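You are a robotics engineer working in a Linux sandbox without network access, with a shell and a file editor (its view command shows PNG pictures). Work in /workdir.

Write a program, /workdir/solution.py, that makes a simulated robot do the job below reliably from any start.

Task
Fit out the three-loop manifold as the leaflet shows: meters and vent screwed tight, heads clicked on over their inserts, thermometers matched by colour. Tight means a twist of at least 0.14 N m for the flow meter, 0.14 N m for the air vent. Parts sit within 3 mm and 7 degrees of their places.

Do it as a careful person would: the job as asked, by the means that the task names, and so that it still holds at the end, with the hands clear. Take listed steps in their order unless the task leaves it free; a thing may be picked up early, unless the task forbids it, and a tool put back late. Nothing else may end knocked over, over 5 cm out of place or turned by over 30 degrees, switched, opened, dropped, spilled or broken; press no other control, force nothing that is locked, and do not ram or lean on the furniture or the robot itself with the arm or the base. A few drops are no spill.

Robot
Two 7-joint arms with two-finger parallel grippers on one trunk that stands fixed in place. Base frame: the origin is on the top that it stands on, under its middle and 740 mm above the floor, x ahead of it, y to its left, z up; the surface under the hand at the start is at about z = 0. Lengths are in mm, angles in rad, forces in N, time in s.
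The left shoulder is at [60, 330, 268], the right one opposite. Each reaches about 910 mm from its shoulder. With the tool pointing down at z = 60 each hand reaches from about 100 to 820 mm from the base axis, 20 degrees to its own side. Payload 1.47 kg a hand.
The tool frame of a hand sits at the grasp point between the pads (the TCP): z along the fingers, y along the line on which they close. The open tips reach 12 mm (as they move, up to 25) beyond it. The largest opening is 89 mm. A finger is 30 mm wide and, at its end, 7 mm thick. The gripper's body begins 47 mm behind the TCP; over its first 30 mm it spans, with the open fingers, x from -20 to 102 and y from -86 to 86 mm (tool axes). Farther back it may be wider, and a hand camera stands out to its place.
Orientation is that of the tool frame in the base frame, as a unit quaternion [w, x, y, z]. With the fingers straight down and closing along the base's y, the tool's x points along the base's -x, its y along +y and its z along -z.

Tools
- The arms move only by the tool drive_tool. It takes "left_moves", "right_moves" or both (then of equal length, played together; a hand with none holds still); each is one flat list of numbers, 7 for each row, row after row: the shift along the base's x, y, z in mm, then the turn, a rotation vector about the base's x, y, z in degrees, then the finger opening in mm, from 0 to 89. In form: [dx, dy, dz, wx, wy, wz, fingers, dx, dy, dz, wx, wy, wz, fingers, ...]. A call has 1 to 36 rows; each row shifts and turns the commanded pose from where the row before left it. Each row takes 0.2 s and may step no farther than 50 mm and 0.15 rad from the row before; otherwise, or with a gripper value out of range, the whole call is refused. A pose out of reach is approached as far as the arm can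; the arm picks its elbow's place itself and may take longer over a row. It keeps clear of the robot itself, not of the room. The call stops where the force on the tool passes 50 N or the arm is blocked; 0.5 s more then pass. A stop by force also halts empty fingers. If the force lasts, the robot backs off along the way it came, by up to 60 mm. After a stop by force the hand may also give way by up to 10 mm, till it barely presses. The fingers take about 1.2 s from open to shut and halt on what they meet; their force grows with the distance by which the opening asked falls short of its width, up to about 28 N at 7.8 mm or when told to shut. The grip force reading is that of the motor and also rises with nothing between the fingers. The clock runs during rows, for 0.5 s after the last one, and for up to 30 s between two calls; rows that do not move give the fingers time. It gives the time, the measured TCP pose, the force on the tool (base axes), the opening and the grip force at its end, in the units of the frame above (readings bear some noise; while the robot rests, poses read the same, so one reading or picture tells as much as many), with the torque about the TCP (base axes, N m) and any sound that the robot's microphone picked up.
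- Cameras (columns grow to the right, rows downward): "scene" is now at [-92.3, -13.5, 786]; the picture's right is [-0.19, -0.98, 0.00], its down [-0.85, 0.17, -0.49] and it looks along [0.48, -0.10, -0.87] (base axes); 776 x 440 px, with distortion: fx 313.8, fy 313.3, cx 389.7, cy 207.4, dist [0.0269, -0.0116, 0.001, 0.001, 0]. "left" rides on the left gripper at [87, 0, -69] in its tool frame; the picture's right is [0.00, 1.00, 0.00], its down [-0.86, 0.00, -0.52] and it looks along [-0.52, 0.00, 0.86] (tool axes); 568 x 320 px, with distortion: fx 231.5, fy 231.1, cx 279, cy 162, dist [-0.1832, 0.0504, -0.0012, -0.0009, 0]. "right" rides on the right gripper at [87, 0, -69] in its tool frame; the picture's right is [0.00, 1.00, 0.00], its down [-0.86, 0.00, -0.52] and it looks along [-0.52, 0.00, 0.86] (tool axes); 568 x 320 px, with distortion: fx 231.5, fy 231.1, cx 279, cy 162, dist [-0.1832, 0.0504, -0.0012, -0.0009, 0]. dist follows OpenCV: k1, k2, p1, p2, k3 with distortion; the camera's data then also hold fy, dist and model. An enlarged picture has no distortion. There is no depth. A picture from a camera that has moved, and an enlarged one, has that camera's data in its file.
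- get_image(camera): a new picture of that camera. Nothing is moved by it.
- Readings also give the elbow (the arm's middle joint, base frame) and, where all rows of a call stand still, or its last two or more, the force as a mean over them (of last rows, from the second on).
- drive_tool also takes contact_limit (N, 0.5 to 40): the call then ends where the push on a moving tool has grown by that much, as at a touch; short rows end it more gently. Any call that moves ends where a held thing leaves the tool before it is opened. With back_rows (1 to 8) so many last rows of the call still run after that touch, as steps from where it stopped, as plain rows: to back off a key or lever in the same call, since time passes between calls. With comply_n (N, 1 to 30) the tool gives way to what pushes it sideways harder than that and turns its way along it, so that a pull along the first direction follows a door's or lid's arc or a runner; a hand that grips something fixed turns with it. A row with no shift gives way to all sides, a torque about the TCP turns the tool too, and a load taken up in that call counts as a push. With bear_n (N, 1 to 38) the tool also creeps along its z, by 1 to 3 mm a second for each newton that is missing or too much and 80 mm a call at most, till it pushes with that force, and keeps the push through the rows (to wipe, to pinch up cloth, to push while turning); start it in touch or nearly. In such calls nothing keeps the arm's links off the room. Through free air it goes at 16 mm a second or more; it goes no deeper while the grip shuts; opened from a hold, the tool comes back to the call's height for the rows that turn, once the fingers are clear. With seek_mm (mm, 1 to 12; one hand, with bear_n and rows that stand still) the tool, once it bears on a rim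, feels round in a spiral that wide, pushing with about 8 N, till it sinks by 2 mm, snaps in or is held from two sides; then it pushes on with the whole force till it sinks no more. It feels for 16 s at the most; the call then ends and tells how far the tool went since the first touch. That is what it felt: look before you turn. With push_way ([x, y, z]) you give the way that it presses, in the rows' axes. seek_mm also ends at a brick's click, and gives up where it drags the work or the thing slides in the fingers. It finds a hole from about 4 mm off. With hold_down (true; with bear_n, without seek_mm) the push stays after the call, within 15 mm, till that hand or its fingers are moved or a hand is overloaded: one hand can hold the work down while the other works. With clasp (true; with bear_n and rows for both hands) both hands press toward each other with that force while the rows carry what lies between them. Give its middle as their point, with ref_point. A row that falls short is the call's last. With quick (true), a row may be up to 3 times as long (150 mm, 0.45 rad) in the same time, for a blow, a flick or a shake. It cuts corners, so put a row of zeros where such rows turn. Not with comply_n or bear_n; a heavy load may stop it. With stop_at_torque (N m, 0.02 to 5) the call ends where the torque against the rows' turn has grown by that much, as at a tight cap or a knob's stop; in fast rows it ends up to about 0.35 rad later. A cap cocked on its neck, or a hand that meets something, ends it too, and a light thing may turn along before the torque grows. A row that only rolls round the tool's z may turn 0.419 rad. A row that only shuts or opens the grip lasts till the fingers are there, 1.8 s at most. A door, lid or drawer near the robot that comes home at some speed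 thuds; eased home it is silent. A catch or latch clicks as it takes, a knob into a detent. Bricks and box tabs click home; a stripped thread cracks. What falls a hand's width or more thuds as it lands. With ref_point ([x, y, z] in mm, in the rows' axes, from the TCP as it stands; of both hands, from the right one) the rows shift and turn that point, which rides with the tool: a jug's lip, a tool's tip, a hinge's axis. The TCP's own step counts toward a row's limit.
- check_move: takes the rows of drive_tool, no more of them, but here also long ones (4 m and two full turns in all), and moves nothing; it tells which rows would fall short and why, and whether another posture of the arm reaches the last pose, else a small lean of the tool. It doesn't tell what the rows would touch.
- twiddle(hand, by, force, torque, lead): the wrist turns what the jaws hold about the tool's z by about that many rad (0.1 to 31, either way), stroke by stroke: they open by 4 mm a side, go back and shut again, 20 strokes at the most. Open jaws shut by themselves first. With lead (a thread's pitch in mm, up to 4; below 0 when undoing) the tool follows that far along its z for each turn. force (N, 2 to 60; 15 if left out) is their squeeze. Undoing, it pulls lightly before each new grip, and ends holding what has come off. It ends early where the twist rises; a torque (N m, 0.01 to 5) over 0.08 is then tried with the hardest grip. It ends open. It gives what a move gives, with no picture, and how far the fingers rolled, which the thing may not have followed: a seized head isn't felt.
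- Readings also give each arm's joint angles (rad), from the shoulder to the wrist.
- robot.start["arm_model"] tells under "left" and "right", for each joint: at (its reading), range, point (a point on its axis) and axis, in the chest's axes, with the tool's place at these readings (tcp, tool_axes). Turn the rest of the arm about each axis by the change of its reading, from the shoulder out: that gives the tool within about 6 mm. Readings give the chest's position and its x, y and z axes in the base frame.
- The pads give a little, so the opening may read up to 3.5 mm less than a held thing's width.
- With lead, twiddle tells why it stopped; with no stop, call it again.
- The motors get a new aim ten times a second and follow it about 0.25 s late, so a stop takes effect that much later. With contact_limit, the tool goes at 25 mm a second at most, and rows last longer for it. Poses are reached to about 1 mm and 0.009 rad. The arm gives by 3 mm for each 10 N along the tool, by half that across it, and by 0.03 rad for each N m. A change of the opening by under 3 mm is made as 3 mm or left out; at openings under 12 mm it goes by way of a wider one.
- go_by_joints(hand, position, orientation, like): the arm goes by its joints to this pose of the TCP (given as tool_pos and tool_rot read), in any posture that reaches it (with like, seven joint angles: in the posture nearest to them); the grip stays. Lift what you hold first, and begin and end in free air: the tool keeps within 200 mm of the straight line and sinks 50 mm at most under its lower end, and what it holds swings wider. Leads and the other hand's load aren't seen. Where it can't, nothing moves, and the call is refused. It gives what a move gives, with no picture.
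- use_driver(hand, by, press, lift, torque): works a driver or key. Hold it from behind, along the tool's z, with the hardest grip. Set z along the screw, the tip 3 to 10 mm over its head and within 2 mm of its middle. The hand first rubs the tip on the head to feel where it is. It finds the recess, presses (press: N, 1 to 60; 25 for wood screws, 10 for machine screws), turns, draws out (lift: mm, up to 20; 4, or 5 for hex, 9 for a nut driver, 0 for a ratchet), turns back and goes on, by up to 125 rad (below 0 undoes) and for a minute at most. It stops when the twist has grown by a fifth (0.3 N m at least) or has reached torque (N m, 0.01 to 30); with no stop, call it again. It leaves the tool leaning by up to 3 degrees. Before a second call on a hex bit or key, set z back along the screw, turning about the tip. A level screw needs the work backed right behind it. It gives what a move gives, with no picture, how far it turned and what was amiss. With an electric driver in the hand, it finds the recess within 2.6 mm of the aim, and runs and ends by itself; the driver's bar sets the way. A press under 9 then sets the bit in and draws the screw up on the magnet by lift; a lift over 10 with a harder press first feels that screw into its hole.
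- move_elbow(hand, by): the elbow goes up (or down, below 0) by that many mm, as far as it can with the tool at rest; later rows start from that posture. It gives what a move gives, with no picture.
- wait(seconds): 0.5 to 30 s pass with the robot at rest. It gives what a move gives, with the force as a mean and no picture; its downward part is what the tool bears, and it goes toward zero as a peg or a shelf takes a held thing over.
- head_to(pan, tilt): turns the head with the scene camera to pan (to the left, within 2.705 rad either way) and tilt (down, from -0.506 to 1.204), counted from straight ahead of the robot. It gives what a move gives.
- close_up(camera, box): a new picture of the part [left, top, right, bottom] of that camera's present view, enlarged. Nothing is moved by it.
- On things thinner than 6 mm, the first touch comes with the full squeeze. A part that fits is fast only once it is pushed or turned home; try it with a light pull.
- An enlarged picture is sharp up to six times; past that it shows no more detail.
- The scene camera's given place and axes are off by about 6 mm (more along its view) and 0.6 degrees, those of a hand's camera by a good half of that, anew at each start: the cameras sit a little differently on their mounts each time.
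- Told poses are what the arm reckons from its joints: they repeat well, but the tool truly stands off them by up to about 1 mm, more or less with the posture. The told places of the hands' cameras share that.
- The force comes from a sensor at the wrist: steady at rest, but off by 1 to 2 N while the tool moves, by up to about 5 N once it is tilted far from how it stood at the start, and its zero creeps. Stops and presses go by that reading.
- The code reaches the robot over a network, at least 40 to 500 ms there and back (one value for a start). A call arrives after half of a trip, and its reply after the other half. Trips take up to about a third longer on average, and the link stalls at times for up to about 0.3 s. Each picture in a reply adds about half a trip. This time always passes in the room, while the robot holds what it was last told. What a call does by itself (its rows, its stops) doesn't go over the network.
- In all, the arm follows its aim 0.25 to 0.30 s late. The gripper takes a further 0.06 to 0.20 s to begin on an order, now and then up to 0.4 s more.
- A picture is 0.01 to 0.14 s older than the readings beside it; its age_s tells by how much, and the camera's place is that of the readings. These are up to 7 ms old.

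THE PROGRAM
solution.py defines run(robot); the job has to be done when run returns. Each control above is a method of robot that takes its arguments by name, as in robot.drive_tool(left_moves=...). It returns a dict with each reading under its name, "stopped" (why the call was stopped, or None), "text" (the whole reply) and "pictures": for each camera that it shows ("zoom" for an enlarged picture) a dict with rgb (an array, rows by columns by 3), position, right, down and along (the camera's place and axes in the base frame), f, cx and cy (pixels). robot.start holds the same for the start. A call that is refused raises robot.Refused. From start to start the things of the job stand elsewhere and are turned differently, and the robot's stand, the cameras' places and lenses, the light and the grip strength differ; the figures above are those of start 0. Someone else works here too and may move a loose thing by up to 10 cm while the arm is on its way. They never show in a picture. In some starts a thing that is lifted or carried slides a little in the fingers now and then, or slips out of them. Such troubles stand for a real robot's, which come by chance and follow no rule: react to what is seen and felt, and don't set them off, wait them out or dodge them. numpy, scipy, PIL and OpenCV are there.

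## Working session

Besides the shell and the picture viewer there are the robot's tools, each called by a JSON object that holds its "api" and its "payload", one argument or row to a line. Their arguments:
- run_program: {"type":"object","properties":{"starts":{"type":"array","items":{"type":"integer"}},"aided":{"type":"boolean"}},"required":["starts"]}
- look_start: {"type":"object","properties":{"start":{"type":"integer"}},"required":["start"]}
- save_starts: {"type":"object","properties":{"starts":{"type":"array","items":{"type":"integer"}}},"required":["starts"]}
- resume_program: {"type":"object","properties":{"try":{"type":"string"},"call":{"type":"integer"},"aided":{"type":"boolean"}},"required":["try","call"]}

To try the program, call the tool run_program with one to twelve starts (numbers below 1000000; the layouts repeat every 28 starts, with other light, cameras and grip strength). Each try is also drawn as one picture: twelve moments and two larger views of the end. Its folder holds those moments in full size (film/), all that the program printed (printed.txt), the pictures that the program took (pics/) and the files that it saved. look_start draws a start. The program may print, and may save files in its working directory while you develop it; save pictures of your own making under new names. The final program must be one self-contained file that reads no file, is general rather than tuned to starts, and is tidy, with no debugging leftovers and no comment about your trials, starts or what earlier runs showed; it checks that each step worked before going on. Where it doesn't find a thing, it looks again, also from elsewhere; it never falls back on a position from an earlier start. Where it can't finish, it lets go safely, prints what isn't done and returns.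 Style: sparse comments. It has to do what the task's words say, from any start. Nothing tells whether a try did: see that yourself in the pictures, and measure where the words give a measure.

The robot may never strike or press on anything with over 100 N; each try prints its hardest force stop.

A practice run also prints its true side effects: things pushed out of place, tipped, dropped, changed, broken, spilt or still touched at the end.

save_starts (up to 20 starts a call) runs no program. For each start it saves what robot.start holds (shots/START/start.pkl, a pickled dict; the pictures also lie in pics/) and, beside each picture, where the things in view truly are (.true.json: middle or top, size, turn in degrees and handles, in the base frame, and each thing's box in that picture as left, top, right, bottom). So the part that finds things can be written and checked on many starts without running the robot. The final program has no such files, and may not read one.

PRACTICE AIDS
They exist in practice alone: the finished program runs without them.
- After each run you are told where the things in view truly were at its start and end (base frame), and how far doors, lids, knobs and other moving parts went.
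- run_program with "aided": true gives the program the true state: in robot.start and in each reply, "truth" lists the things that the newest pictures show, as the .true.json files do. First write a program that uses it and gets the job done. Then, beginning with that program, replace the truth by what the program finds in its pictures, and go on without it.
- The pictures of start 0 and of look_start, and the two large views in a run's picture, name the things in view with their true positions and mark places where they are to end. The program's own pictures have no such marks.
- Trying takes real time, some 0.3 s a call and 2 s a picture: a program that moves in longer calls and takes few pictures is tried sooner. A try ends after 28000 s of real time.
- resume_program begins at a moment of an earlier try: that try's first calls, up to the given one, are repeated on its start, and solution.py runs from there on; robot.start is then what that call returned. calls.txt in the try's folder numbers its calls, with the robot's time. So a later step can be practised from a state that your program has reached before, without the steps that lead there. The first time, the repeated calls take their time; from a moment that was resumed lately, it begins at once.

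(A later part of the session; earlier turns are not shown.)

```bash
cd /workdir && sed -n 50,81p runs/031_start10/log.txt | cut -c1-300; echo; sed -n 110,176p runs/031_start19/log.txt | grep -v "check right" | cut -c1-330
```

```text
 126.4 #88 PLAN flow meter 1236 cost 3.9 1.4s 
 126.4 #88 PLAN flow meter 1592 cost 1.5 1.0s 
 126.4 #88 TAKE flow meter [156.0, -478.0, 14.0] tilt 90 sc 0.68 n2 rest1 err [-1.1, -0.4, -0.0] Ttilt 90 arm right cost 3.9 w 28 firm True open 42.0 at [163.6, -479.0, 35.2] tilt 37 set [296.4, -161.4, 112.2] tilt 53
 131.8 #89     drive r [0.0, 0.0, 0.0, 0.0, 0.0, 0.0]  -> [188.1, -473.5, 200.9] gap 42.0 F [-0.3, 0.1, 0.0] 
 131.8 #89 HOVER right [164.0, -479.0, 35.0] tilt 37
 131.8 #90   check right hand would fall short: row 19, 20, 21, 22 (row 19: joint 4 at its end (1 is at the shoulder); short by 18.0 mm and 0.07 rad; another posture of the arm reaches the last pose)
 131.8 #91   check right hand would fall short: row 22, 23, 24 (row 22: joint 2, 4 at its end (1 is at the shoulder); short by 20.0 mm and 0.07 rad; another posture of the arm reaches the last pose)
 143.3 #95     TRAVEL  r [164.0, -478.0, 114.0] dev 0.14 dt 11.5
 143.3 #97 LAST flow meter [156.0, -478.0, 14.0] tilt 90 sc 0.65 n0 rest1 err [-0.9, -0.3, -0.0] Ttilt 90 shift [0.2, 0.2, 0.0] last_97_3
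 144.4 #98     drive r [0.1, -0.4, 0.1, -0.2, 0.1, -0.1]  -> [163.3, -479.9, 113.8] gap 42.0 F [-0.1, 0.5, 0.1] 
 150.5 #99     drive r [0.3, 1.1, -78.6, 0.0, 0.0, 0.0] {'contact_limit': 4} -> [163.5, -479.6, 35.8] gap 42.0 F [-0.3, 0.7, 0.4] 
 151.9 #100     drive r [0.0, 0.0, 0.0, 0.0, 0.0, 0.0]  -> [163.7, -479.2, 35.9] gap 27.6 F [0.3, 1.0, 0.6] 
 155.7 #101     drive r [0.0, 0.4, 78.1, 0.0, 0.0, 0.0] {'contact_limit': 15} -> [163.7, -479.3, 114.4] gap 27.6 F [-0.3, 0.5, -0.3] 
 155.7 #101 SET_IN [285.8, -179.7, 94.5]
 155.7 #102 HOLD flow meter sup [0.55, 0.56, 0.56, 0.4, 0.55, 0.4, 0.28] n 148 dfoot [0.0, 0.0, 0.0] dang 0.0 before err [-1.1, 0.1, 0.5] Ttilt 90 after err [-1.1, 0.1, 0.5] Ttilt 90 tilt 90.2 hold_102_4
 155.7 #102 HOVER right [296.0, -161.0, 112.0] tilt 53
 155.7 #103   check right hand would fall short: row 34 (row 34: joint 5, 6 at its end (1 is at the shoulder); short by 5.0 mm and 0.017 rad; another posture of the arm reaches the last pose)
 155.7 #104   check right hand would fall short: row 34 (row 34: joint 5, 6 at its end (1 is at the shoulder); short by 10.0 mm and 0.035 rad; another posture of the arm reaches the last pose)
 161.0 #106   REFUSED right refused: it found no way there; nothing moved from [-2.787, -0.105, 0.789, 1.957, -2.51, -1.072, 1.806] to [-1.154, -0.668, -0.534, 2.485, 0.052, 0.841, -0.773]
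 166.0 #107   REFUSED right refused: it found no way there; nothing moved from [-2.635, -0.885, 1.55, 1.819, -2.424, -1.555, 1.805] to [-0.212, -0.227, -0.23, 2.257, -0.079, 1.323, -0.48]
 173.7 #108   REFUSED right refused: it found no way there; nothing moved from [-1.861, -0.822, 2.379, 1.663, -3.06, -1.653, 2.541] to [0.729, 0.215, 0.074, 2.029, -0.211, 1.806, -0.187]
 173.7 #108     TRAVEL ODD r [299.0, -163.0, 183.0] dev 3.46 dt 18.0 [0.73, 0.21, 0.07, 2.03, -0.21, 1.81, -0.19] [-1.86, -0.82, 2.38, 1.66, -3.06, -1.65, 2.54]
 176.1 #110     drive r [-2.2, 2.0, -39.2, -0.7, 1.1, -0.0] {'contact_limit': 5} -> [296.4, -160.5, 143.3] gap 27.6 F [-0.6, 0.0, -0.2] 
 176.1 #111 HOLD flow meter sup [0.46, 0.35, 0.51, 0.43, 0.45, 0.31, 0.25] n 147 dfoot [0.0, 0.0, 0.0] dang 0.0 before err [0.3, 0.6, 1.2] Ttilt 0 after err [0.3, 0.6, 1.2] Ttilt 0 tilt 0.1 hold_111_5
 176.1 #111 ENTER [285.8, -179.7, 94.5]
 177.5 #112     drive r [0.5, -0.3, -3.7, -0.1, 0.1, 0.0]  -> [296.7, -160.7, 139.5] gap 27.6 F [-0.4, 0.2, -0.4] 
 181.5 #113     drive r [0.0, 0.0, -31.5, 0.0, 0.0, 0.0] {'contact_limit': 3} -> [297.1, -160.8, 112.7] gap 27.6 F [-0.8, 0.2, 0.3] ['stopped in row 17 (right hand): the force on the tool changed by as much as was asked; the commanded pose now ']
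 182.8 #114     drive r [0.0, 0.0, -9.0, 0.0, 0.0, 0.0] {'contact_limit': 7, 'comply_n': 1.5} -> [297.1, -160.8, 112.6] gap 27.6 F [-0.8, 0.0, 0.6] ['stopped in row 4 (right hand): the force on the tool changed by as much as was asked; the commanded pose now l']
 182.8 #114 LET_GO foot [286.0, -179.7, 89.5]
 184.0 #115     drive r [0.0, 0.0, 0.0, 0.0, 0.0, 0.0]  -> [297.1, -160.8, 112.6] gap 36.4 F [-0.6, 0.1, -0.2] 
 187.3 #116     drive r [-0.0, 0.0, 70.2, 0.0, 0.0, 0.0] {'contact_limit': 15} -> [296.8, -161.1, 173.9] gap 36.4 F [-0.4, 0.0, -0.2] 
 187.3 #116 FASTEN flow meter

 320.4 #145 HOVER right [431.0, -446.0, 35.0] tilt 15
 325.2 #148     TRAVEL  r [432.0, -446.0, 125.0] dev 0.03 dt 4.8
 328.7 #150     drive r [-0.3, -0.1, -67.8, -0.1, 0.0, -0.2] {'contact_limit': 5} -> [431.3, -445.8, 56.4] gap 27.2 F [0.0, -0.3, -0.1] 
 332.1 #151     drive r [0.0, -0.2, -41.0, 0.0, 0.0, 0.0] {'contact_limit': 3} -> [431.6, -446.0, 34.8] gap 27.2 F [-0.1, -0.2, 0.7] ['stopped in row 13 (right hand): the force on the tool changed by as much as was asked; the commanded pose now ']
 332.1 #151 LET_GO foot [447.2, -462.0, 14.3]
 333.1 #152     drive r [0.0, 0.0, 0.0, 0.0, 0.0, 0.0]  -> [431.6, -446.0, 34.7] gap 36.5 F [-0.1, -0.2, 0.2] 
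 337.4 #153     drive r [0.4, 0.4, 90.5, 0.0, 0.0, 0.0] {'contact_limit': 15} -> [431.3, -446.0, 125.8] gap 36.5 F [0.1, -0.2, 0.1] 
 337.4 #153 FETCH flow meter 1
 340.9 #156     TRAVEL  r [395.0, -418.0, 209.0] dev 0.03 dt 3.5
 342.6 #157     drive r [0.0, 0.0, 0.0, 0.0, 0.0, 0.0]  -> [394.6, -418.0, 208.9] gap 88.7 F [0.6, 0.7, -0.1] 
 347.6 #161     TRAVEL  r [451.0, -462.0, 201.0] dev 0.02 dt 5.0
 347.6 #162 FIND 2 [425.0, -440.0, 14.0] 0.4s find_162_10
 347.6 #162        flow meter [425.0, -440.0, 14.0] tilt 90 sc 0.68 n2 rest1 err [-1.6, 1.4, -0.0] Ttilt 90
 347.6 #162        air vent [332.0, -496.0, 16.0] tilt 91 sc 0.59 n2 rest1 err [-1.1, 1.6, -0.0] Ttilt 90
 347.6 #162 PLAN flow meter 1236 cost 2.8 0.2s 
 347.6 #162 TAKE flow meter [425.0, -440.0, 14.0] tilt 90 sc 0.68 n2 rest1 err [-1.6, 1.4, -0.0] Ttilt 90 arm right cost 2.8 w 28 firm True open 37.0 at [429.1, -443.4, 30.6] tilt 53 set [296.8, -256.3, 114.6] tilt 37
 350.1 #163     drive r [0.0, 0.0, 0.0, 0.0, 0.0, 0.0]  -> [451.3, -461.8, 200.8] gap 37.6 F [0.3, 0.3, 0.1] 
 350.1 #163 HOVER right [429.0, -443.0, 31.0] tilt 53
 356.3 #166     go_by ODD r [507.4, -472.4, 129.1] from [-0.26, -0.002, -0.075, 2.463, 0.457, 0.412, -0.044] to [0.619, -0.007, -0.954, 2.464, 0.456, 0.409, -0.051] [-0.26, -0.0, -0.08, 2.46, 0.45, 0.41, -0.04] dt 1.9 dq 0.0 
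 366.1 #171     TRAVEL  r [429.0, -443.0, 112.0] dev 0.01 dt 16.0
 366.1 #173 LAST flow meter [425.0, -440.0, 14.0] tilt 91 sc 0.73 n0 rest1 err [-1.6, 1.1, -0.1] Ttilt 90 shift [0.0, -0.3, -0.0] last_173_11
 367.4 #174     drive r [-0.2, -0.1, 0.2, -0.1, 0.0, -0.2]  -> [429.4, -443.3, 112.0] gap 37.6 F [0.5, 1.0, -0.1] 
 373.6 #175     drive r [-0.4, -0.2, -81.4, 0.0, 0.0, 0.0] {'contact_limit': 4} -> [428.8, -443.2, 30.8] gap 37.6 F [0.8, 0.9, -0.2] 
 374.9 #176     drive r [0.0, 0.0, 0.0, 0.0, 0.0, 0.0]  -> [428.9, -443.1, 30.9] gap 27.6 F [0.7, 1.2, 0.0] 
 378.8 #177     drive r [-0.1, -0.1, 81.1, 0.0, 0.0, 0.0] {'contact_limit': 15} -> [428.5, -443.4, 111.7] gap 27.6 F [0.8, 1.1, -0.9] 
 378.8 #177 SET_IN [285.1, -244.5, 94.5]
 378.8 #178 HOLD flow meter sup [0.67, 0.67, 0.67, 0.46, 0.67, 0.67, 0.46] n 146 dfoot [0.0, 0.0, 0.0] dang 0.0 before err [-1.0, 1.2, -0.2] Ttilt 90 after err [-1.0, 1.2, -0.2] Ttilt 90 tilt 90.1 hold_178_12
 378.8 #178 HOVER right [297.0, -256.0, 115.0] tilt 37
 389.1 #183     drive r [74.0, 25.1, 96.9, 17.4, 13.9, 0.8]  -> [367.1, -492.2, 41.9] gap 27.2 F [0.3, 0.5, -0.4] ['stopped in row 8 (right hand): the force on the tool passed its limit at 63 N (the readings are from after the']
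 389.1 #183 !! travel right the right arm did not get there: stopped in row 8 (right hand): the force on the tool passed its limit at 63 N (the readings are from after the stop); the commanded pose is now the measured one from [1.401, 0.281, -1.628, 2.862, 0.49, 0.113, 0.042] to [-0.181, -0.324, 0.094, 2.529, 0.422, 1.476, 0.526
 389.1 #183 !! hover the right arm did not get there: stopped in row 8 (right hand): the force on the tool passed its limit at 63 N (the readings are from after the stop); the commanded pose is now the measured one
 389.1 #184 HOLD flow meter sup [0.47, 0.46, 0.46, 0.33, 0.33, 0.34, 0.37] n 145 dfoot [0.0, 0.0, 0.0] dang 0.0 before err [-1.1, 0.6, 0.5] Ttilt 52 after err [-1.1, 0.6, 0.5] Ttilt 52 tilt 53.3 hold_184_13
 389.1 #184 HOVER right [289.0, -261.0, 115.0] tilt 37
 398.4 #189     drive r [77.3, 75.7, -15.2, 31.0, 31.9, 0.4]  -> [367.4, -493.3, 41.7] gap 27.2 F [0.1, 0.8, -0.2] ['stopped in row 7 (right hand): the force on the tool passed its limit at 78 N (the readings are from after the']
 398.4 #189 !! travel right the right arm did not get there: stopped in row 7 (right hand): the force on the tool passed its limit at 78 N (the readings are from after the stop); the commanded pose is now the measured one from [1.367, 0.333, -1.576, 2.841, 0.482, 0.157, 0.072] to [-0.163, -0.587, -0.071, 2.757, 0.541, 1.338, 0.8
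 398.4 #189 !! hover the right arm did not get there: stopped in row 7 (right hand): the force on the tool passed its limit at 78 N (the readings are from after the stop); the commanded pose is now the measured one
 398.4 #190 HOLD flow meter sup [0.44, 0.43, 0.44, 0.32, 0.33, 0.34, 0.37, 0.29, 0.15, 0.11, 0.17, 0.14, 0.1, 0.12, 0.1, 0.1] n 146 dfoot [0.0, 0.0, 0.0] dang 0.0 before err [-1.1, 1.3, 0.4] Ttilt 52 after err [-1.1, 1.3, 0.4] Ttilt 52 tilt 52.9 hold_190_14
 398.4 #190 HOVER right [297.0, -256.0, 115.0] tilt 37
 407.5 #195   REFUSED right refused: it found no way there; nothing moved from [0.588, 0.195, -1.754, 2.171, 0.564, 0.958, -0.283] to [-0.413, -0.05, -0.69, 2.192, 0.295, 0.874, -0.085]
 409.9 #196   REFUSED right refused: it found no way there; nothing moved from [0.302, 0.517, -2.22, 1.915, 0.401, 1.562, -0.419] to [-1.459, -0.262, -0.137, 1.938, -0.036, 1.464, -0.017]
 412.9 #197   REFUSED right refused: it found no way there; nothing moved from [0.991, 0.67, -2.124, 2.185, 0.62, 1.712, -0.215] to [-0.679, -0.295, -0.156, 2.236, 0.164, 1.454, 0.289]
 415.7 #198     TRAVEL ODD r [297.0, -257.0, 185.0] dev 1.86 dt 17.3 [0.1, -0.33, -0.17, 2.53, 0.36, 1.44, 0.59] [1.77, 0.8, -2.04, 2.46, 0.77, 1.87, 0.05]
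 418.0 #200     drive r [0.2, 0.7, -38.3, 0.2, -0.1, -0.0] {'contact_limit': 5} -> [297.1, -256.1, 146.4] gap 27.2 F [0.0, -0.4, -0.2] 
 418.0 #201 HOLD flow meter sup [0.39, 0.43, 0.39, 0.43, 0.32, 0.2, 0.19, 0.22, 0.24, 0.21, 0.21, 0.23, 0.19, 0.18, 0.19, 0.19] n 146 dfoot [0.0, 0.0, 0.0] dang 0.0 before err [-0.9, 0.8, 1.3] Ttilt 0 after err [-0.9, 0.8, 1.3] Ttilt 0 tilt 0.3 hold_201_15
 418.0 #201 ENTER [285.1, -244.5, 94.5]
 420.4 #202     drive r [-0.0, -0.3, -3.9, 0.2, 0.2, -0.0]  -> [296.9, -257.1, 142.5] gap 27.2 F [-0.2, -0.5, -0.3] 
 424.2 #203     drive r [0.0, 0.0, -31.5, 0.0, 0.0, 0.0] {'contact_limit': 3} -> [297.0, -256.7, 118.3] gap 27.2 F [0.5, -0.1, 0.2] ['stopped in row 16 (right hand): the force on the tool changed by as much as was asked; the commanded pose now ']
 425.7 #204     drive r [0.0, 0.0, -9.0, 0.0, 0.0, 0.0] {'contact_limit': 7, 'comply_n': 1.5} -> [297.3, -256.1, 115.4] gap 27.2 F [-0.2, 0.5, 0.8] ['stopped in row 5 (right hand): the force on the tool changed by as much as was asked; the commanded pose now l']
 425.7 #204 LET_GO foot [285.2, -244.1, 89.5]
 426.8 #205     drive r [0.0, 0.0, 0.0, 0.0, 0.0, 0.0]  -> [297.3, -256.1, 115.3] gap 36.5 F [0.0, -0.3, 0.3] 
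 430.2 #206     drive r [-0.1, -0.1, 69.5, 0.0, 0.0, 0.0] {'contact_limit': 15} -> [297.0, -256.1, 184.6] gap 36.5 F [0.1, -0.3, 0.2] 
 430.2 #206 FASTEN flow meter
 432.0 #207     drive r [0.0, 0.0, 0.0, 0.0, 0.0, 0.0]  -> [297.2, -256.1, 184.7] gap 0.0 F [0.2, -0.4, 0.2] 
 432.0 #207 HOVER right [285.0, -244.0, 122.0] tilt 0
 432.0 #207 !! travel right the right arm has no free way from [1.766, 0.798, -2.039, 2.457, 0.777, 1.874, 0.045] to [0.389, -0.827, -0.024, 2.811, -0.019, 1.158, 0.119] [285.0, -244.0, 192.0]
 432.0 #207 !! hover the right arm has no free way
 432.0 #207 HOVER right [285.0, -244.0, 122.0] tilt 0
 432.0 #207 !! travel right the right arm has no free way from [1.766, 0.798, -2.039, 2.457, 0.777, 1.874, 0.045] to [0.41, -0.827, -0.043, 2.811, -0.034, 1.158, -0.391] [285.0, -244.0, 192.0]
 432.0 #207 !! hover the right arm has no free way
 432.0 #207 HOVER right [285.0, -244.0, 122.0] tilt 0
 432.0 #207 !! travel right the right arm has no free way from [1.766, 0.798, -2.039, 2.457, 0.777, 1.874, 0.045] to [0.368, -0.827, -0.005, 2.811, -0.004, 1.158, 0.628] [285.0, -244.0, 192.0]
 432.0 #207 !! hover the right arm has no free way
 432.0 #207 HOVER right [285.0, -244.0, 122.0] tilt 0
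 432.0 #207 !! travel right the right arm has no free way from [1.766, 0.798, -2.039, 2.457, 0.777, 1.874, 0.045] to [0.431, -0.828, -0.062, 2.81, -0.05, 1.159, -0.9] [285.0, -244.0, 192.0]
 432.0 #207 !! hover the right arm has no free way
 432.0 #207 !! fasten no hand gets over its port
 432.0 #207 RECOVER 
```

```bash
cd /workdir && cat dev/evalplan.py dev/evalports.py; head -c 1500 runs/031_start19/calls.txt; echo; grep -h "TRAVEL ODD\|REFUSED\|go_by ODD" runs/02[45]_*/log.txt runs/031*/log.txt | cut -c1-230 | head -60; grep -h " TRAVEL " runs/02[45]_*/log.txt runs/031*/log.txt | wc -l
```

```text
exec(open('/workdir/dev/data.py').read())
L=pickle.load(open('dev/labels.pkl','rb')); dice=np.random.default_rng(0)
class Fake:
    def __init__(s):
        s.state={}
        for h in HANDS:
            sd=1 if h=='left' else -1
            q=postures(h,SHOULDERS[h]+vec(-20,sd*400,90),spin(2,-sd*np.pi/2)@DOWN); q=q[strain(q).argmin()]
            s.state[h+'_joint angles']=q; s.state[h+'_finger_gap']=60
def spots(a,sh,P):
    g=grid(np.arange(100,480,25),np.arange(-720,721,25),[20]); room=distance(sh+TRUNK,g,110); r=norm((g-a.shoulder)[:,:2],axis=1)
    c=0.002*norm(g-P.middle,axis=1)+0.02*(110-room)+0.008*np.maximum(abs(r-380)-70,0); c[room<60]=np.inf; out=[]
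    for k in np.argsort(c):
        if np.isfinite(c[k]) and len(out)<3 and all(norm(g[k]-o)>70 for o in out): out.append(g[k])
    return out
for s in [int(a) for a in sys.argv[1:]] or DATA:
    D=load(s); man,clut=fixed_shapes(D); H=[Shape(*h) for h in L[s]['holders']]
    parts=[Part(NAMES[n],p,a) for n,p,a,*_ in L[s]['parts']]
    for P,r in zip(parts,L[s]['parts']): P.p=P.p+Z*(r[4][2]-P.middle[2])
    fitted=[]; link=Fake(); ob=lambda: man+clut+H+[x for P in parts+fitted for x in P.shapes]
    arms={h:Arm(link,h,ob) for h in HANDS}; arms['left'].other=arms['right']; arms['right'].other=arms['left']
    out=[];tm=0
    for kind,mouth in PORTS:
        m=D['p']+D['R']@mouth; t0=time.time(); res=None
        for P in [P for P in parts if P.kind is kind][:1]:
            sh=man+clut+H+[x for Q in parts+fitted if Q is not P for x in Q.shapes]; opts=[]
            for a in arms.values():
                if norm(a.shoulder-P.middle)<800: pl=Planner(a,sh,port_goals(m-kind.entry*Z)); g=pl.grasp(P,side_holds(kind),dice); opts.append((g[0],'',a,pl,g))
            if min(o[0] for o in opts)>3.5:
                for a in arms.values():
                    if norm(a.shoulder-P.middle)<800: pl=Planner(a,sh,table_goals(kind,spots(a,sh,P),P.axis[2]>.75,a.shoulder)); g=pl.grasp(P,side_holds(kind)+pinches(kind),dice); opts.append((g[0]+2.5,'RELOC',a,pl,g))
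            _,tag,a,pl,g=min(opts,key=lambda o:o[0]); tm=max(tm,time.time()-t0)
            if not g[1]: out.append(f"\n   NONE {kind.name} {P.middle.round()}")
            elif tag or g[0]>3.5:
                al=np.degrees(np.arccos(-g[1].R[2,2])); skew=np.degrees(np.arcsin(abs(g[1].R[2,1])))
                out.append(f"\n   {tag} {kind.name.split()[-1][:4]}:{a.hand[0]} c{g[0]:.1f} a{al:.0f} skew{skew:.0f} s{pl.info[0]:.1f} w{g[1].width:.0f} slope{pl.info[2]:.0f} at {P.middle.round()} tilt {np.degrees(np.arccos(P.axis[2])):.0f} out {way_out(sh,P,g[2].p,g[2].R,g[1].width)[:2]}")
            parts.remove(P)
        fitted.append(Part(kind,m-kind.seat*Z,Z))
    print(s,round(tm,1),''.join(out),flush=True)
import sys; sys.path.insert(0,'/workdir/dev')
from util import *
exec(load_src('9'))
class Fake:
    def __init__(s):
        s.start={}
        for h in HANDS:
            sd=1 if h=='left' else -1; R=spin(2,-sd*np.pi/2)@DOWN; p=SHOULDERS[h]+vec(-20,sd*400,90)
            q=postures(h,p,R); q=q[strain(q).argmin()]; w=Rotation.from_matrix(R).as_quat()
            s.start.update({h+'_joint angles':q,h+'_finger_gap':60,h+'_tool_pos':p,h+'_tool_rot':[w[3],*w[:3]]})
if __name__=='__main__':
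  for p in ((240,-245),(290,-195),(290,105),(290,55)):
    f=Fitter(Fake()); b=f.bench; p=vec(*p,0); b.clutter=[]; b.manifold=[s.moved(p,np.eye(3)) for s in manifold_shapes()]
    b.ports=[Port(k,p+m) for k,m in PORTS]; print(p)
    for port in b.ports:
        kind=port.kind; out=[]; t0=time.time()
        for arm in b.arms_for(port.mouth):
            pl=Planner(arm,b.obstacles(),port_goals(port.foot(kind.entry))); H=side_holds(kind); H=H[::max(1,len(H)//40)]
            c=np.array([pl.setting(h).cost for h in H]); lean=np.degrees(np.arccos([-h.R[2,2] for h in H]))
            out.append(f"{arm.hand[0]} ok {np.isfinite(c)[lean<70].mean():.2f} min {c.min():.1f} leans {sorted(set(lean[np.isfinite(c)].round().astype(int).tolist()))}")
            pl=Planner(arm,b.obstacles(),port_goals(port.foot(kind.seat)))
            out.append(' '.join(f"{pl.setting(h).cost:.1f}" for h in ([top_hold(kind)] if kind in (METER,VENT) else touches(kind))))
        print('  ',kind.name[:12],port.mouth[:2],' | '.join(out)); port.fill(kind.seat)
1 0.2 s check_move
2 1.3 s drive_tool
3 5.7 s drive_tool
4 7.1 s go_by_joints
5 11.6 s drive_tool
6 13.3 s go_by_joints
7 13.5 s check_move
8 16.7 s drive_tool
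9 17.8 s go_by_joints
10 19.2 s head_to
11 19.4 s close_up
12 23.3 s check_move
13 28.5 s drive_tool
14 29.8 s go_by_joints
15 34.4 s drive_tool
16 36.4 s go_by_joints
17 37.9 s drive_tool
18 38.0 s close_up
19 38.3 s check_move
20 41.4 s drive_tool
21 41.5 s close_up
22 41.9 s check_move
23 44.7 s drive_tool
24 46.9 s drive_tool
25 47.0 s close_up
26 47.3 s check_move
27 50.5 s drive_tool
28 50.6 s close_up
29 50.9 s check_move
30 53.5 s drive_tool
31 53.7 s close_up
32 54.0 s check_move
33 58.8 s drive_tool
34 58.9 s close_up
35 59.2 s check_move
36 61.7 s drive_tool
37 63.3 s go_by_joints
38 63.4 s close_up
39 63.7 s check_move
40 65.8 s drive_tool
41 65.9 s close_up
42 66.2 s check_move
43 70.8 s drive_tool
44 71.0 s close_up
45 71.2 s check_move
46 73.9 s drive_tool
47 74.0 s close_up
48 74.3 s check_move
49 76.2 s drive_tool
50 78.5 s go_by_joints
51 81.8 s drive_tool
52 84.0 s go_by_joints
53 84.2 s check_move
54 89.0 s drive_tool
55 89.2 s close_up
56 89.4 s check_move
57 92.5 s drive_tool
58 92.6 s close_up
59 92.9 s check_move
60 96.1 s drive_tool
61 96.2 s close_up
62 96.7 s check_move
63 99.7 s drive_tool
64 101.2 s drive_tool
65 101.4 s close_up
66 101.7 s check_move
67 105.3 s drive_tool
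68 105.4 s close_up
69 105.7 s check_move
70 107.8 s drive_tool
71 109.0 s go_by_joints
72 109.2 s close_up
73 109.4 s 
   5.7 #2     go_by ODD l [485.2, 530.6, 350.6] from [-0.04, -0.031, -0.375, 1.728, -0.051, 1.443, -1.194] to [-0.447, -0.026, 0.025, 1.72, -0.038, 1.447, -1.202] [-0.04, -0.03, -0.37, 1.72, -0.05, 1.44, -1.19] dt 1.2 dq 0.0 
 158.0 #106     go_by ODD r [350.2, -143.8, 187.9] from [-0.112, 0.061, 0.23, 2.248, 0.661, 1.529, -2.506] to [-0.546, 0.069, 0.669, 2.254, 0.648, 1.513, -2.496] [-0.38, 0.06, 0.5, 2.25, 0.65, 1.52, -2.5] dt 1.2 dq 0.3 
 370.1 #191   REFUSED right refused: it found no way there; nothing moved from [-1.539, -0.532, 0.145, 3.117, -0.077, 0.065, 0.251] to [-1.846, -0.583, 0.78, 3.033, 1.047, 0.193, -0.492]
 370.1 #191     TRAVEL ODD r [104.0, -653.0, 114.0] dev 1.12 dt 2.7 [-1.85, -0.58, 0.78, 3.03, 1.05, 0.19, -0.49] [-1.54, -0.53, 0.14, 3.12, -0.08, 0.06, 0.25]
1524.2 #730     go_by ODD l [438.7, 618.6, 309.7] from [-0.876, 0.024, 0.297, 1.778, -0.143, 1.391, 1.066] to [-0.555, 0.021, -0.028, 1.779, -0.14, 1.386, 1.061] [-0.88, 0.02, 0.3, 1.78, -0.15, 1.39, 1.07] dt 1.3 dq 0.0 
1527.3 #732     TRAVEL ODD l [574.0, 159.0, 234.0] dev 0.48 dt 7.4 [0.26, 0.31, 0.15, 1.62, -0.23, 1.31, 2.12] [-0.13, 0.37, 0.64, 1.61, -0.39, 1.35, 2.23]
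1531.8 #736     TRAVEL ODD l [608.0, 137.0, 225.0] dev 0.65 dt 4.5 [0.2, 0.29, 0.19, 1.73, -0.18, 1.01, 0.76] [-0.34, 0.39, 0.84, 1.72, -0.46, 1.07, 0.94]
1659.7 #815     go_by ODD l [334.6, -57.8, 204.2] from [0.567, 0.045, 0.4, 2.065, -0.038, 1.035, -1.892] to [1.251, 0.039, -0.293, 2.07, -0.005, 1.029, -1.919] [0.92, 0.04, 0.04, 2.06, -0.02, 1.03, -1.9] dt 1.5 dq 0.4 
  64.0 #45   REFUSED left refused: it found no way there; nothing moved from [0.829, -1.176, 0.417, 2.569, -0.106, 1.951, 1.972] to [0.492, -1.356, 0.573, 2.576, 0.017, 1.925, 1.647]
  99.9 #68     go_by ODD r [288.8, 116.2, 207.2] from [0.501, 0.065, 0.649, 2.072, -0.195, 0.92, 0.935] to [1.192, 0.05, -0.052, 2.076, -0.144, 0.911, 0.9] [0.92, 0.05, 0.23, 2.08, -0.16, 0.92, 0.92] dt 1.6 dq 0.4 
 383.2 #181     TRAVEL ODD l [256.0, -190.0, 112.0] dev 0.66 dt 15.1 [1.68, 0.47, -0.53, 1.83, 0.29, 0.92, 2.56] [1.1, 0.42, 0.13, 1.84, -0.07, 0.89, 2.8]
 580.7 #237     go_by ODD l [233.7, -101.7, 264.7] from [0.51, -0.051, 0.67, 1.979, 0.028, 1.201, -0.511] to [1.009, -0.039, 0.178, 1.977, 0.003, 1.201, -0.492] [0.84, -0.04, 0.35, 1.98, 0.01, 1.2, -0.5] dt 1.4 dq 0.3 
 602.2 #248     go_by ODD l [107.4, -101.1, 125.2] from [1.045, 0.037, 0.417, 2.32, -0.016, 0.794, 1.295] to [1.828, 0.032, -0.369, 2.327, 0.016, 0.785, 1.274] [1.58, 0.03, -0.12, 2.33, 0.0, 0.78, 1.29] dt 1.6 dq 0.5 
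 124.0 #70     TRAVEL ODD r [225.0, -275.0, 201.0] dev 0.72 dt 4.7 [-0.51, -1.4, 0.01, 3.05, 0.54, 1.61, -1.78] [0.21, -1.65, -0.61, 3.08, -0.13, 1.43, -1.09]
 176.1 #99     TRAVEL ODD r [106.0, -489.0, 211.0] dev 0.55 dt 14.2 [-0.71, -1.1, 0.12, 2.91, -0.38, 1.57, 2.05] [-1.26, -1.3, 0.57, 2.93, 0.0, 1.47, 1.59]
 584.5 #275     go_by ODD r [274.3, -810.4, 177.3] from [-1.061, 0.014, -0.197, 2.412, -1.183, 0.061, 1.164] to [-1.65, 0.021, 0.389, 2.404, -1.223, 0.061, 1.199] [-1.06, 0.02, -0.2, 2.41, -1.19, 0.05, 1.18] dt 1.8 dq 0.0 
1064.8 #407     go_by ODD l [437.0, 165.4, 110.4] from [-0.058, -0.012, 0.466, 2.423, 0.014, 0.731, 2.677] to [1.15, -0.012, -0.738, 2.426, -0.012, 0.725, 2.7] [-0.06, -0.01, 0.47, 2.43, 0.01, 0.73, 2.68] dt 2.1 dq 0.0 
1064.8 #408     TRAVEL ODD l [437.0, 165.0, 110.0] dev 1.21 dt 5.1 [1.15, -0.01, -0.74, 2.43, -0.01, 0.72, 2.7] [-0.06, -0.01, 0.47, 2.43, 0.01, 0.73, 2.68]
 730.4 #296   REFUSED right refused: it found no way there; nothing moved from [-0.122, 0.77, 1.536, 2.613, -0.63, 1.873, -2.719] to [-0.125, 1.207, 1.541, 2.566, -0.736, 2.136, -2.428]
 730.4 #296     TRAVEL ODD r [137.0, -232.0, 111.0] dev 0.44 dt 14.7 [-0.12, 1.21, 1.54, 2.57, -0.74, 2.14, -2.43] [-0.12, 0.77, 1.54, 2.61, -0.63, 1.87, -2.72]
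1506.9 #623     TRAVEL ODD r [244.0, 170.0, 174.0] dev 0.64 dt 5.5 [1.17, 0.26, 0.06, 1.87, -0.02, 1.01, 0.97] [0.59, 0.33, 0.7, 1.87, -0.24, 1.03, 1.13]
1652.4 #666     TRAVEL ODD r [91.0, -659.0, 126.0] dev 0.98 dt 26.8 [-1.72, 0.21, -0.05, 2.18, 0.42, 1.46, 0.39] [-0.81, 0.38, -1.02, 2.14, 0.62, 1.61, 0.18]
1892.9 #790     TRAVEL ODD r [397.0, -693.0, 207.0] dev 0.58 dt 5.1 [-1.09, 0.02, 0.23, 2.11, 0.12, 0.89, -0.76] [-0.51, 0.02, -0.35, 2.11, 0.14, 0.89, -0.78]
1902.9 #794     TRAVEL ODD r [340.0, -670.0, 115.0] dev 2.15 dt 10.0 [0.88, 0.83, -1.37, 2.83, 0.22, -0.31, 1.34] [0.28, -0.08, -0.97, 2.65, -1.93, 0.7, 2.8]
2170.5 #922     TRAVEL ODD l [195.0, -108.0, 172.0] dev 0.51 dt 10.2 [1.55, 0.03, -0.27, 2.18, 0.01, 0.94, -1.61] [1.04, 0.03, 0.23, 2.18, -0.01, 0.94, -1.6]
4130.6 #2351     TRAVEL ODD r [531.0, -86.0, 307.0] dev 0.70 dt 6.1 [0.39, 0.15, 0.19, 1.65, -0.23, 1.33, 1.51] [-0.23, 0.23, 0.89, 1.64, -0.38, 1.37, 1.61]
5286.6 #2994     TRAVEL ODD r [-58.0, -410.0, 306.0] dev 0.65 dt 5.5 [-1.64, -1.51, -0.22, 2.67, -0.41, 1.86, 0.93] [-0.99, -1.66, -0.25, 2.61, -0.55, 2.16, 1.46]
6074.1 #3421     TRAVEL ODD r [574.0, -440.0, 307.0] dev 0.44 dt 5.5 [0.45, 0.0, -0.65, 1.87, -0.02, 1.08, 0.12] [0.01, 0.0, -0.21, 1.87, -0.03, 1.08, 0.12]
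3296.9 #1946     TRAVEL ODD l [600.0, 48.0, 307.0] dev 0.44 dt 7.7 [0.72, 0.39, -0.23, 1.36, -0.08, 1.3, 1.0] [0.39, 0.39, 0.2, 1.35, -0.25, 1.32, 1.1]
1581.0 #683     TRAVEL ODD r [186.0, -635.0, 112.0] dev 1.73 dt 12.1 [-2.33, 0.18, 0.7, 2.4, 0.66, 1.26, -2.56] [-0.65, 0.27, -1.03, 2.37, 0.88, 1.48, -2.76]
 161.0 #106   REFUSED right refused: it found no way there; nothing moved from [-2.787, -0.105, 0.789, 1.957, -2.51, -1.072, 1.806] to [-1.154, -0.668, -0.534, 2.485, 0.052, 0.841, -0.773]
 166.0 #107   REFUSED right refused: it found no way there; nothing moved from [-2.635, -0.885, 1.55, 1.819, -2.424, -1.555, 1.805] to [-0.212, -0.227, -0.23, 2.257, -0.079, 1.323, -0.48]
 173.7 #108   REFUSED right refused: it found no way there; nothing moved from [-1.861, -0.822, 2.379, 1.663, -3.06, -1.653, 2.541] to [0.729, 0.215, 0.074, 2.029, -0.211, 1.806, -0.187]
 173.7 #108     TRAVEL ODD r [299.0, -163.0, 183.0] dev 3.46 dt 18.0 [0.73, 0.21, 0.07, 2.03, -0.21, 1.81, -0.19] [-1.86, -0.82, 2.38, 1.66, -3.06, -1.65, 2.54]
 695.8 #270     TRAVEL ODD r [404.0, -279.0, 113.0] dev 0.56 dt 19.5 [1.41, 0.45, -1.29, 2.19, 0.28, 1.32, 2.67] [0.91, 0.19, -0.73, 2.2, 0.03, 1.28, 2.9]
 176.0 #110     TRAVEL ODD l [88.0, -90.0, 125.0] dev 0.56 dt 5.2 [1.8, 0.02, -0.4, 2.34, 0.33, 0.85, 1.17] [1.23, 0.02, 0.17, 2.34, 0.32, 0.85, 1.18]
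 612.6 #244     TRAVEL ODD l [167.0, -140.0, 110.0] dev 0.83 dt 12.4 [1.29, 0.2, 0.06, 2.16, -0.01, 0.78, 1.41] [0.49, 0.31, 0.89, 2.15, -0.32, 0.82, 1.63]
 517.3 #202     TRAVEL ODD r [101.0, -581.0, 114.0] dev 1.52 dt 6.4 [-1.73, -0.68, -0.01, 3.04, 0.68, 0.83, -1.88] [-0.89, -1.24, -1.25, 3.02, -0.83, 0.92, -0.86]
1200.6 #498     TRAVEL ODD r [-154.0, -783.0, 223.0] dev 0.41 dt 4.1 [-1.09, 0.01, -0.91, 2.09, -0.05, 0.89, 0.32] [-1.49, 0.01, -0.51, 2.09, -0.06, 0.9, 0.33]
1661.0 #761     TRAVEL ODD l [194.0, -108.0, 190.0] dev 0.55 dt 8.0 [0.72, 0.0, 0.55, 2.15, -0.0, 0.99, -1.34] [1.27, 0.0, 0.0, 2.15, 0.0, 0.98, -1.35]
 209.7 #126   REFUSED right refused: it found no way there; nothing moved from [1.438, -0.552, -1.08, 1.916, 2.257, -0.56, -2.201] to [-0.395, -0.367, 0.341, 2.323, 1.134, 0.335, -0.696]
 215.9 #127   REFUSED right refused: it found no way there; nothing moved from [2.555, -0.522, -1.318, 1.618, 2.639, -1.655, -2.953] to [0.755, -0.484, -0.073, 2.067, -0.034, 1.558, -0.357]
1148.5 #412     TRAVEL ODD l [99.0, 130.0, 124.0] dev 0.67 dt 15.2 [0.17, 0.91, 1.4, 2.25, -0.5, 1.92, -2.53] [0.76, 0.28, 0.73, 2.3, -0.18, 1.7, -3.05]
 351.1 #159     TRAVEL ODD l [255.0, -116.0, 114.0] dev 0.79 dt 18.7 [2.6, 0.33, -1.34, 2.52, 0.1, 0.15, 0.59] [2.15, 0.12, -1.0, 2.48, -0.7, 0.22, 1.19]
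 625.1 #274     TRAVEL ODD r [55.0, -124.0, 209.0] dev 0.58 dt 2.1 [1.2, -1.31, 0.83, 2.86, 0.27, 1.35, 1.31] [0.74, -1.9, 1.0, 2.79, 0.72, 1.7, 0.77]
 417.2 #186     TRAVEL ODD r [96.0, 107.0, 112.0] dev 0.45 dt 11.4 [0.54, 0.46, 0.62, 2.07, 0.61, 1.2, -2.36] [0.14, 0.7, 1.07, 2.11, 0.29, 1.06, -2.12]
1410.1 #609     go_by ODD r [404.1, -737.6, 189.4] from [-0.532, 0.01, -0.433, 2.412, -0.965, 0.054, 0.822] to [-1.16, 0.01, 0.193, 2.409, -0.991, 0.058, 0.838] [-0.53, 0.01, -0.43, 2.41, -0.95, 0.06, 0.81] dt 1.6 dq 0.0 
1435.6 #623   REFUSED right refused: it found no way there; nothing moved from [-1.611, -0.386, 0.178, 2.302, -2.105, -1.299, 1.335] to [-0.168, -1.264, -0.639, 2.703, -0.118, 0.81, -0.628]
1448.5 #625   REFUSED right refused: it found no way there; nothing moved from [-1.03, -1.077, 1.466, 2.169, -2.693, -1.388, 1.655] to [0.952, -0.304, 0.056, 2.503, -0.315, 1.509, -0.458]
1448.5 #625     TRAVEL ODD r [245.0, -182.0, 187.0] dev 2.90 dt 18.5 [0.95, -0.3, 0.06, 2.5, -0.31, 1.51, -0.46] [-1.03, -1.08, 1.47, 2.17, -2.69, -1.39, 1.66]
 356.3 #166     go_by ODD r [507.4, -472.4, 129.1] from [-0.26, -0.002, -0.075, 2.463, 0.457, 0.412, -0.044] to [0.619, -0.007, -0.954, 2.464, 0.456, 0.409, -0.051] [-0.26, -0.0, -0.08, 2.46, 0.45, 0.41, -0.04] dt 1.9 dq 0.0 
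 407.5 #195   REFUSED right refused: it found no way there; nothing moved from [0.588, 0.195, -1.754, 2.171, 0.564, 0.958, -0.283] to [-0.413, -0.05, -0.69, 2.192, 0.295, 0.874, -0.085]
 409.9 #196   REFUSED right refused: it found no way there; nothing moved from [0.302, 0.517, -2.22, 1.915, 0.401, 1.562, -0.419] to [-1.459, -0.262, -0.137, 1.938, -0.036, 1.464, -0.017]
 412.9 #197   REFUSED right refused: it found no way there; nothing moved from [0.991, 0.67, -2.124, 2.185, 0.62, 1.712, -0.215] to [-0.679, -0.295, -0.156, 2.236, 0.164, 1.454, 0.289]
 415.7 #198     TRAVEL ODD r [297.0, -257.0, 185.0] dev 1.86 dt 17.3 [0.1, -0.33, -0.17, 2.53, 0.36, 1.44, 0.59] [1.77, 0.8, -2.04, 2.46, 0.77, 1.87, 0.05]
 620.8 #261     TRAVEL ODD r [325.0, 61.0, 124.0] dev 1.02 dt 11.4 [1.02, 0.14, -0.05, 2.19, 0.01, 0.81, 0.36] [0.04, 0.25, 0.97, 2.18, -0.28, 0.84, 0.56]
 846.1 #351     TRAVEL ODD r [315.0, -478.0, 117.0] dev 0.53 dt 4.8 [0.29, 0.02, -0.7, 2.36, -0.15, 1.29, 2.39] [-0.24, 0.01, -0.17, 2.37, -0.16, 1.29, 2.4]
 131.7 #89     TRAVEL ODD r [130.0, -516.0, 201.0] dev 0.43 dt 6.2 [-0.93, -1.29, -0.34, 2.96, -0.26, 1.32, -0.42] [-1.36, -1.23, 0.02, 2.96, 0.13, 1.29, -0.8]
1081.3 #448     TRAVEL ODD r [209.0, 2.0, 113.0] dev 0.51 dt 3.3 [1.33, 0.02, -0.16, 2.34, -0.04, 1.04, -0.12] [0.82, 0.02, 0.35, 2.34, -0.04, 1.04, -0.12]
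1383.7 #645     TRAVEL ODD r [85.0, -632.0, 112.0] dev 1.18 dt 2.8 [-2.35, 0.3, 0.55, 2.21, 0.32, 1.47, -2.7] [-1.22, 0.34, -0.64, 2.17, 0.55, 1.61, -2.94]
4169
```

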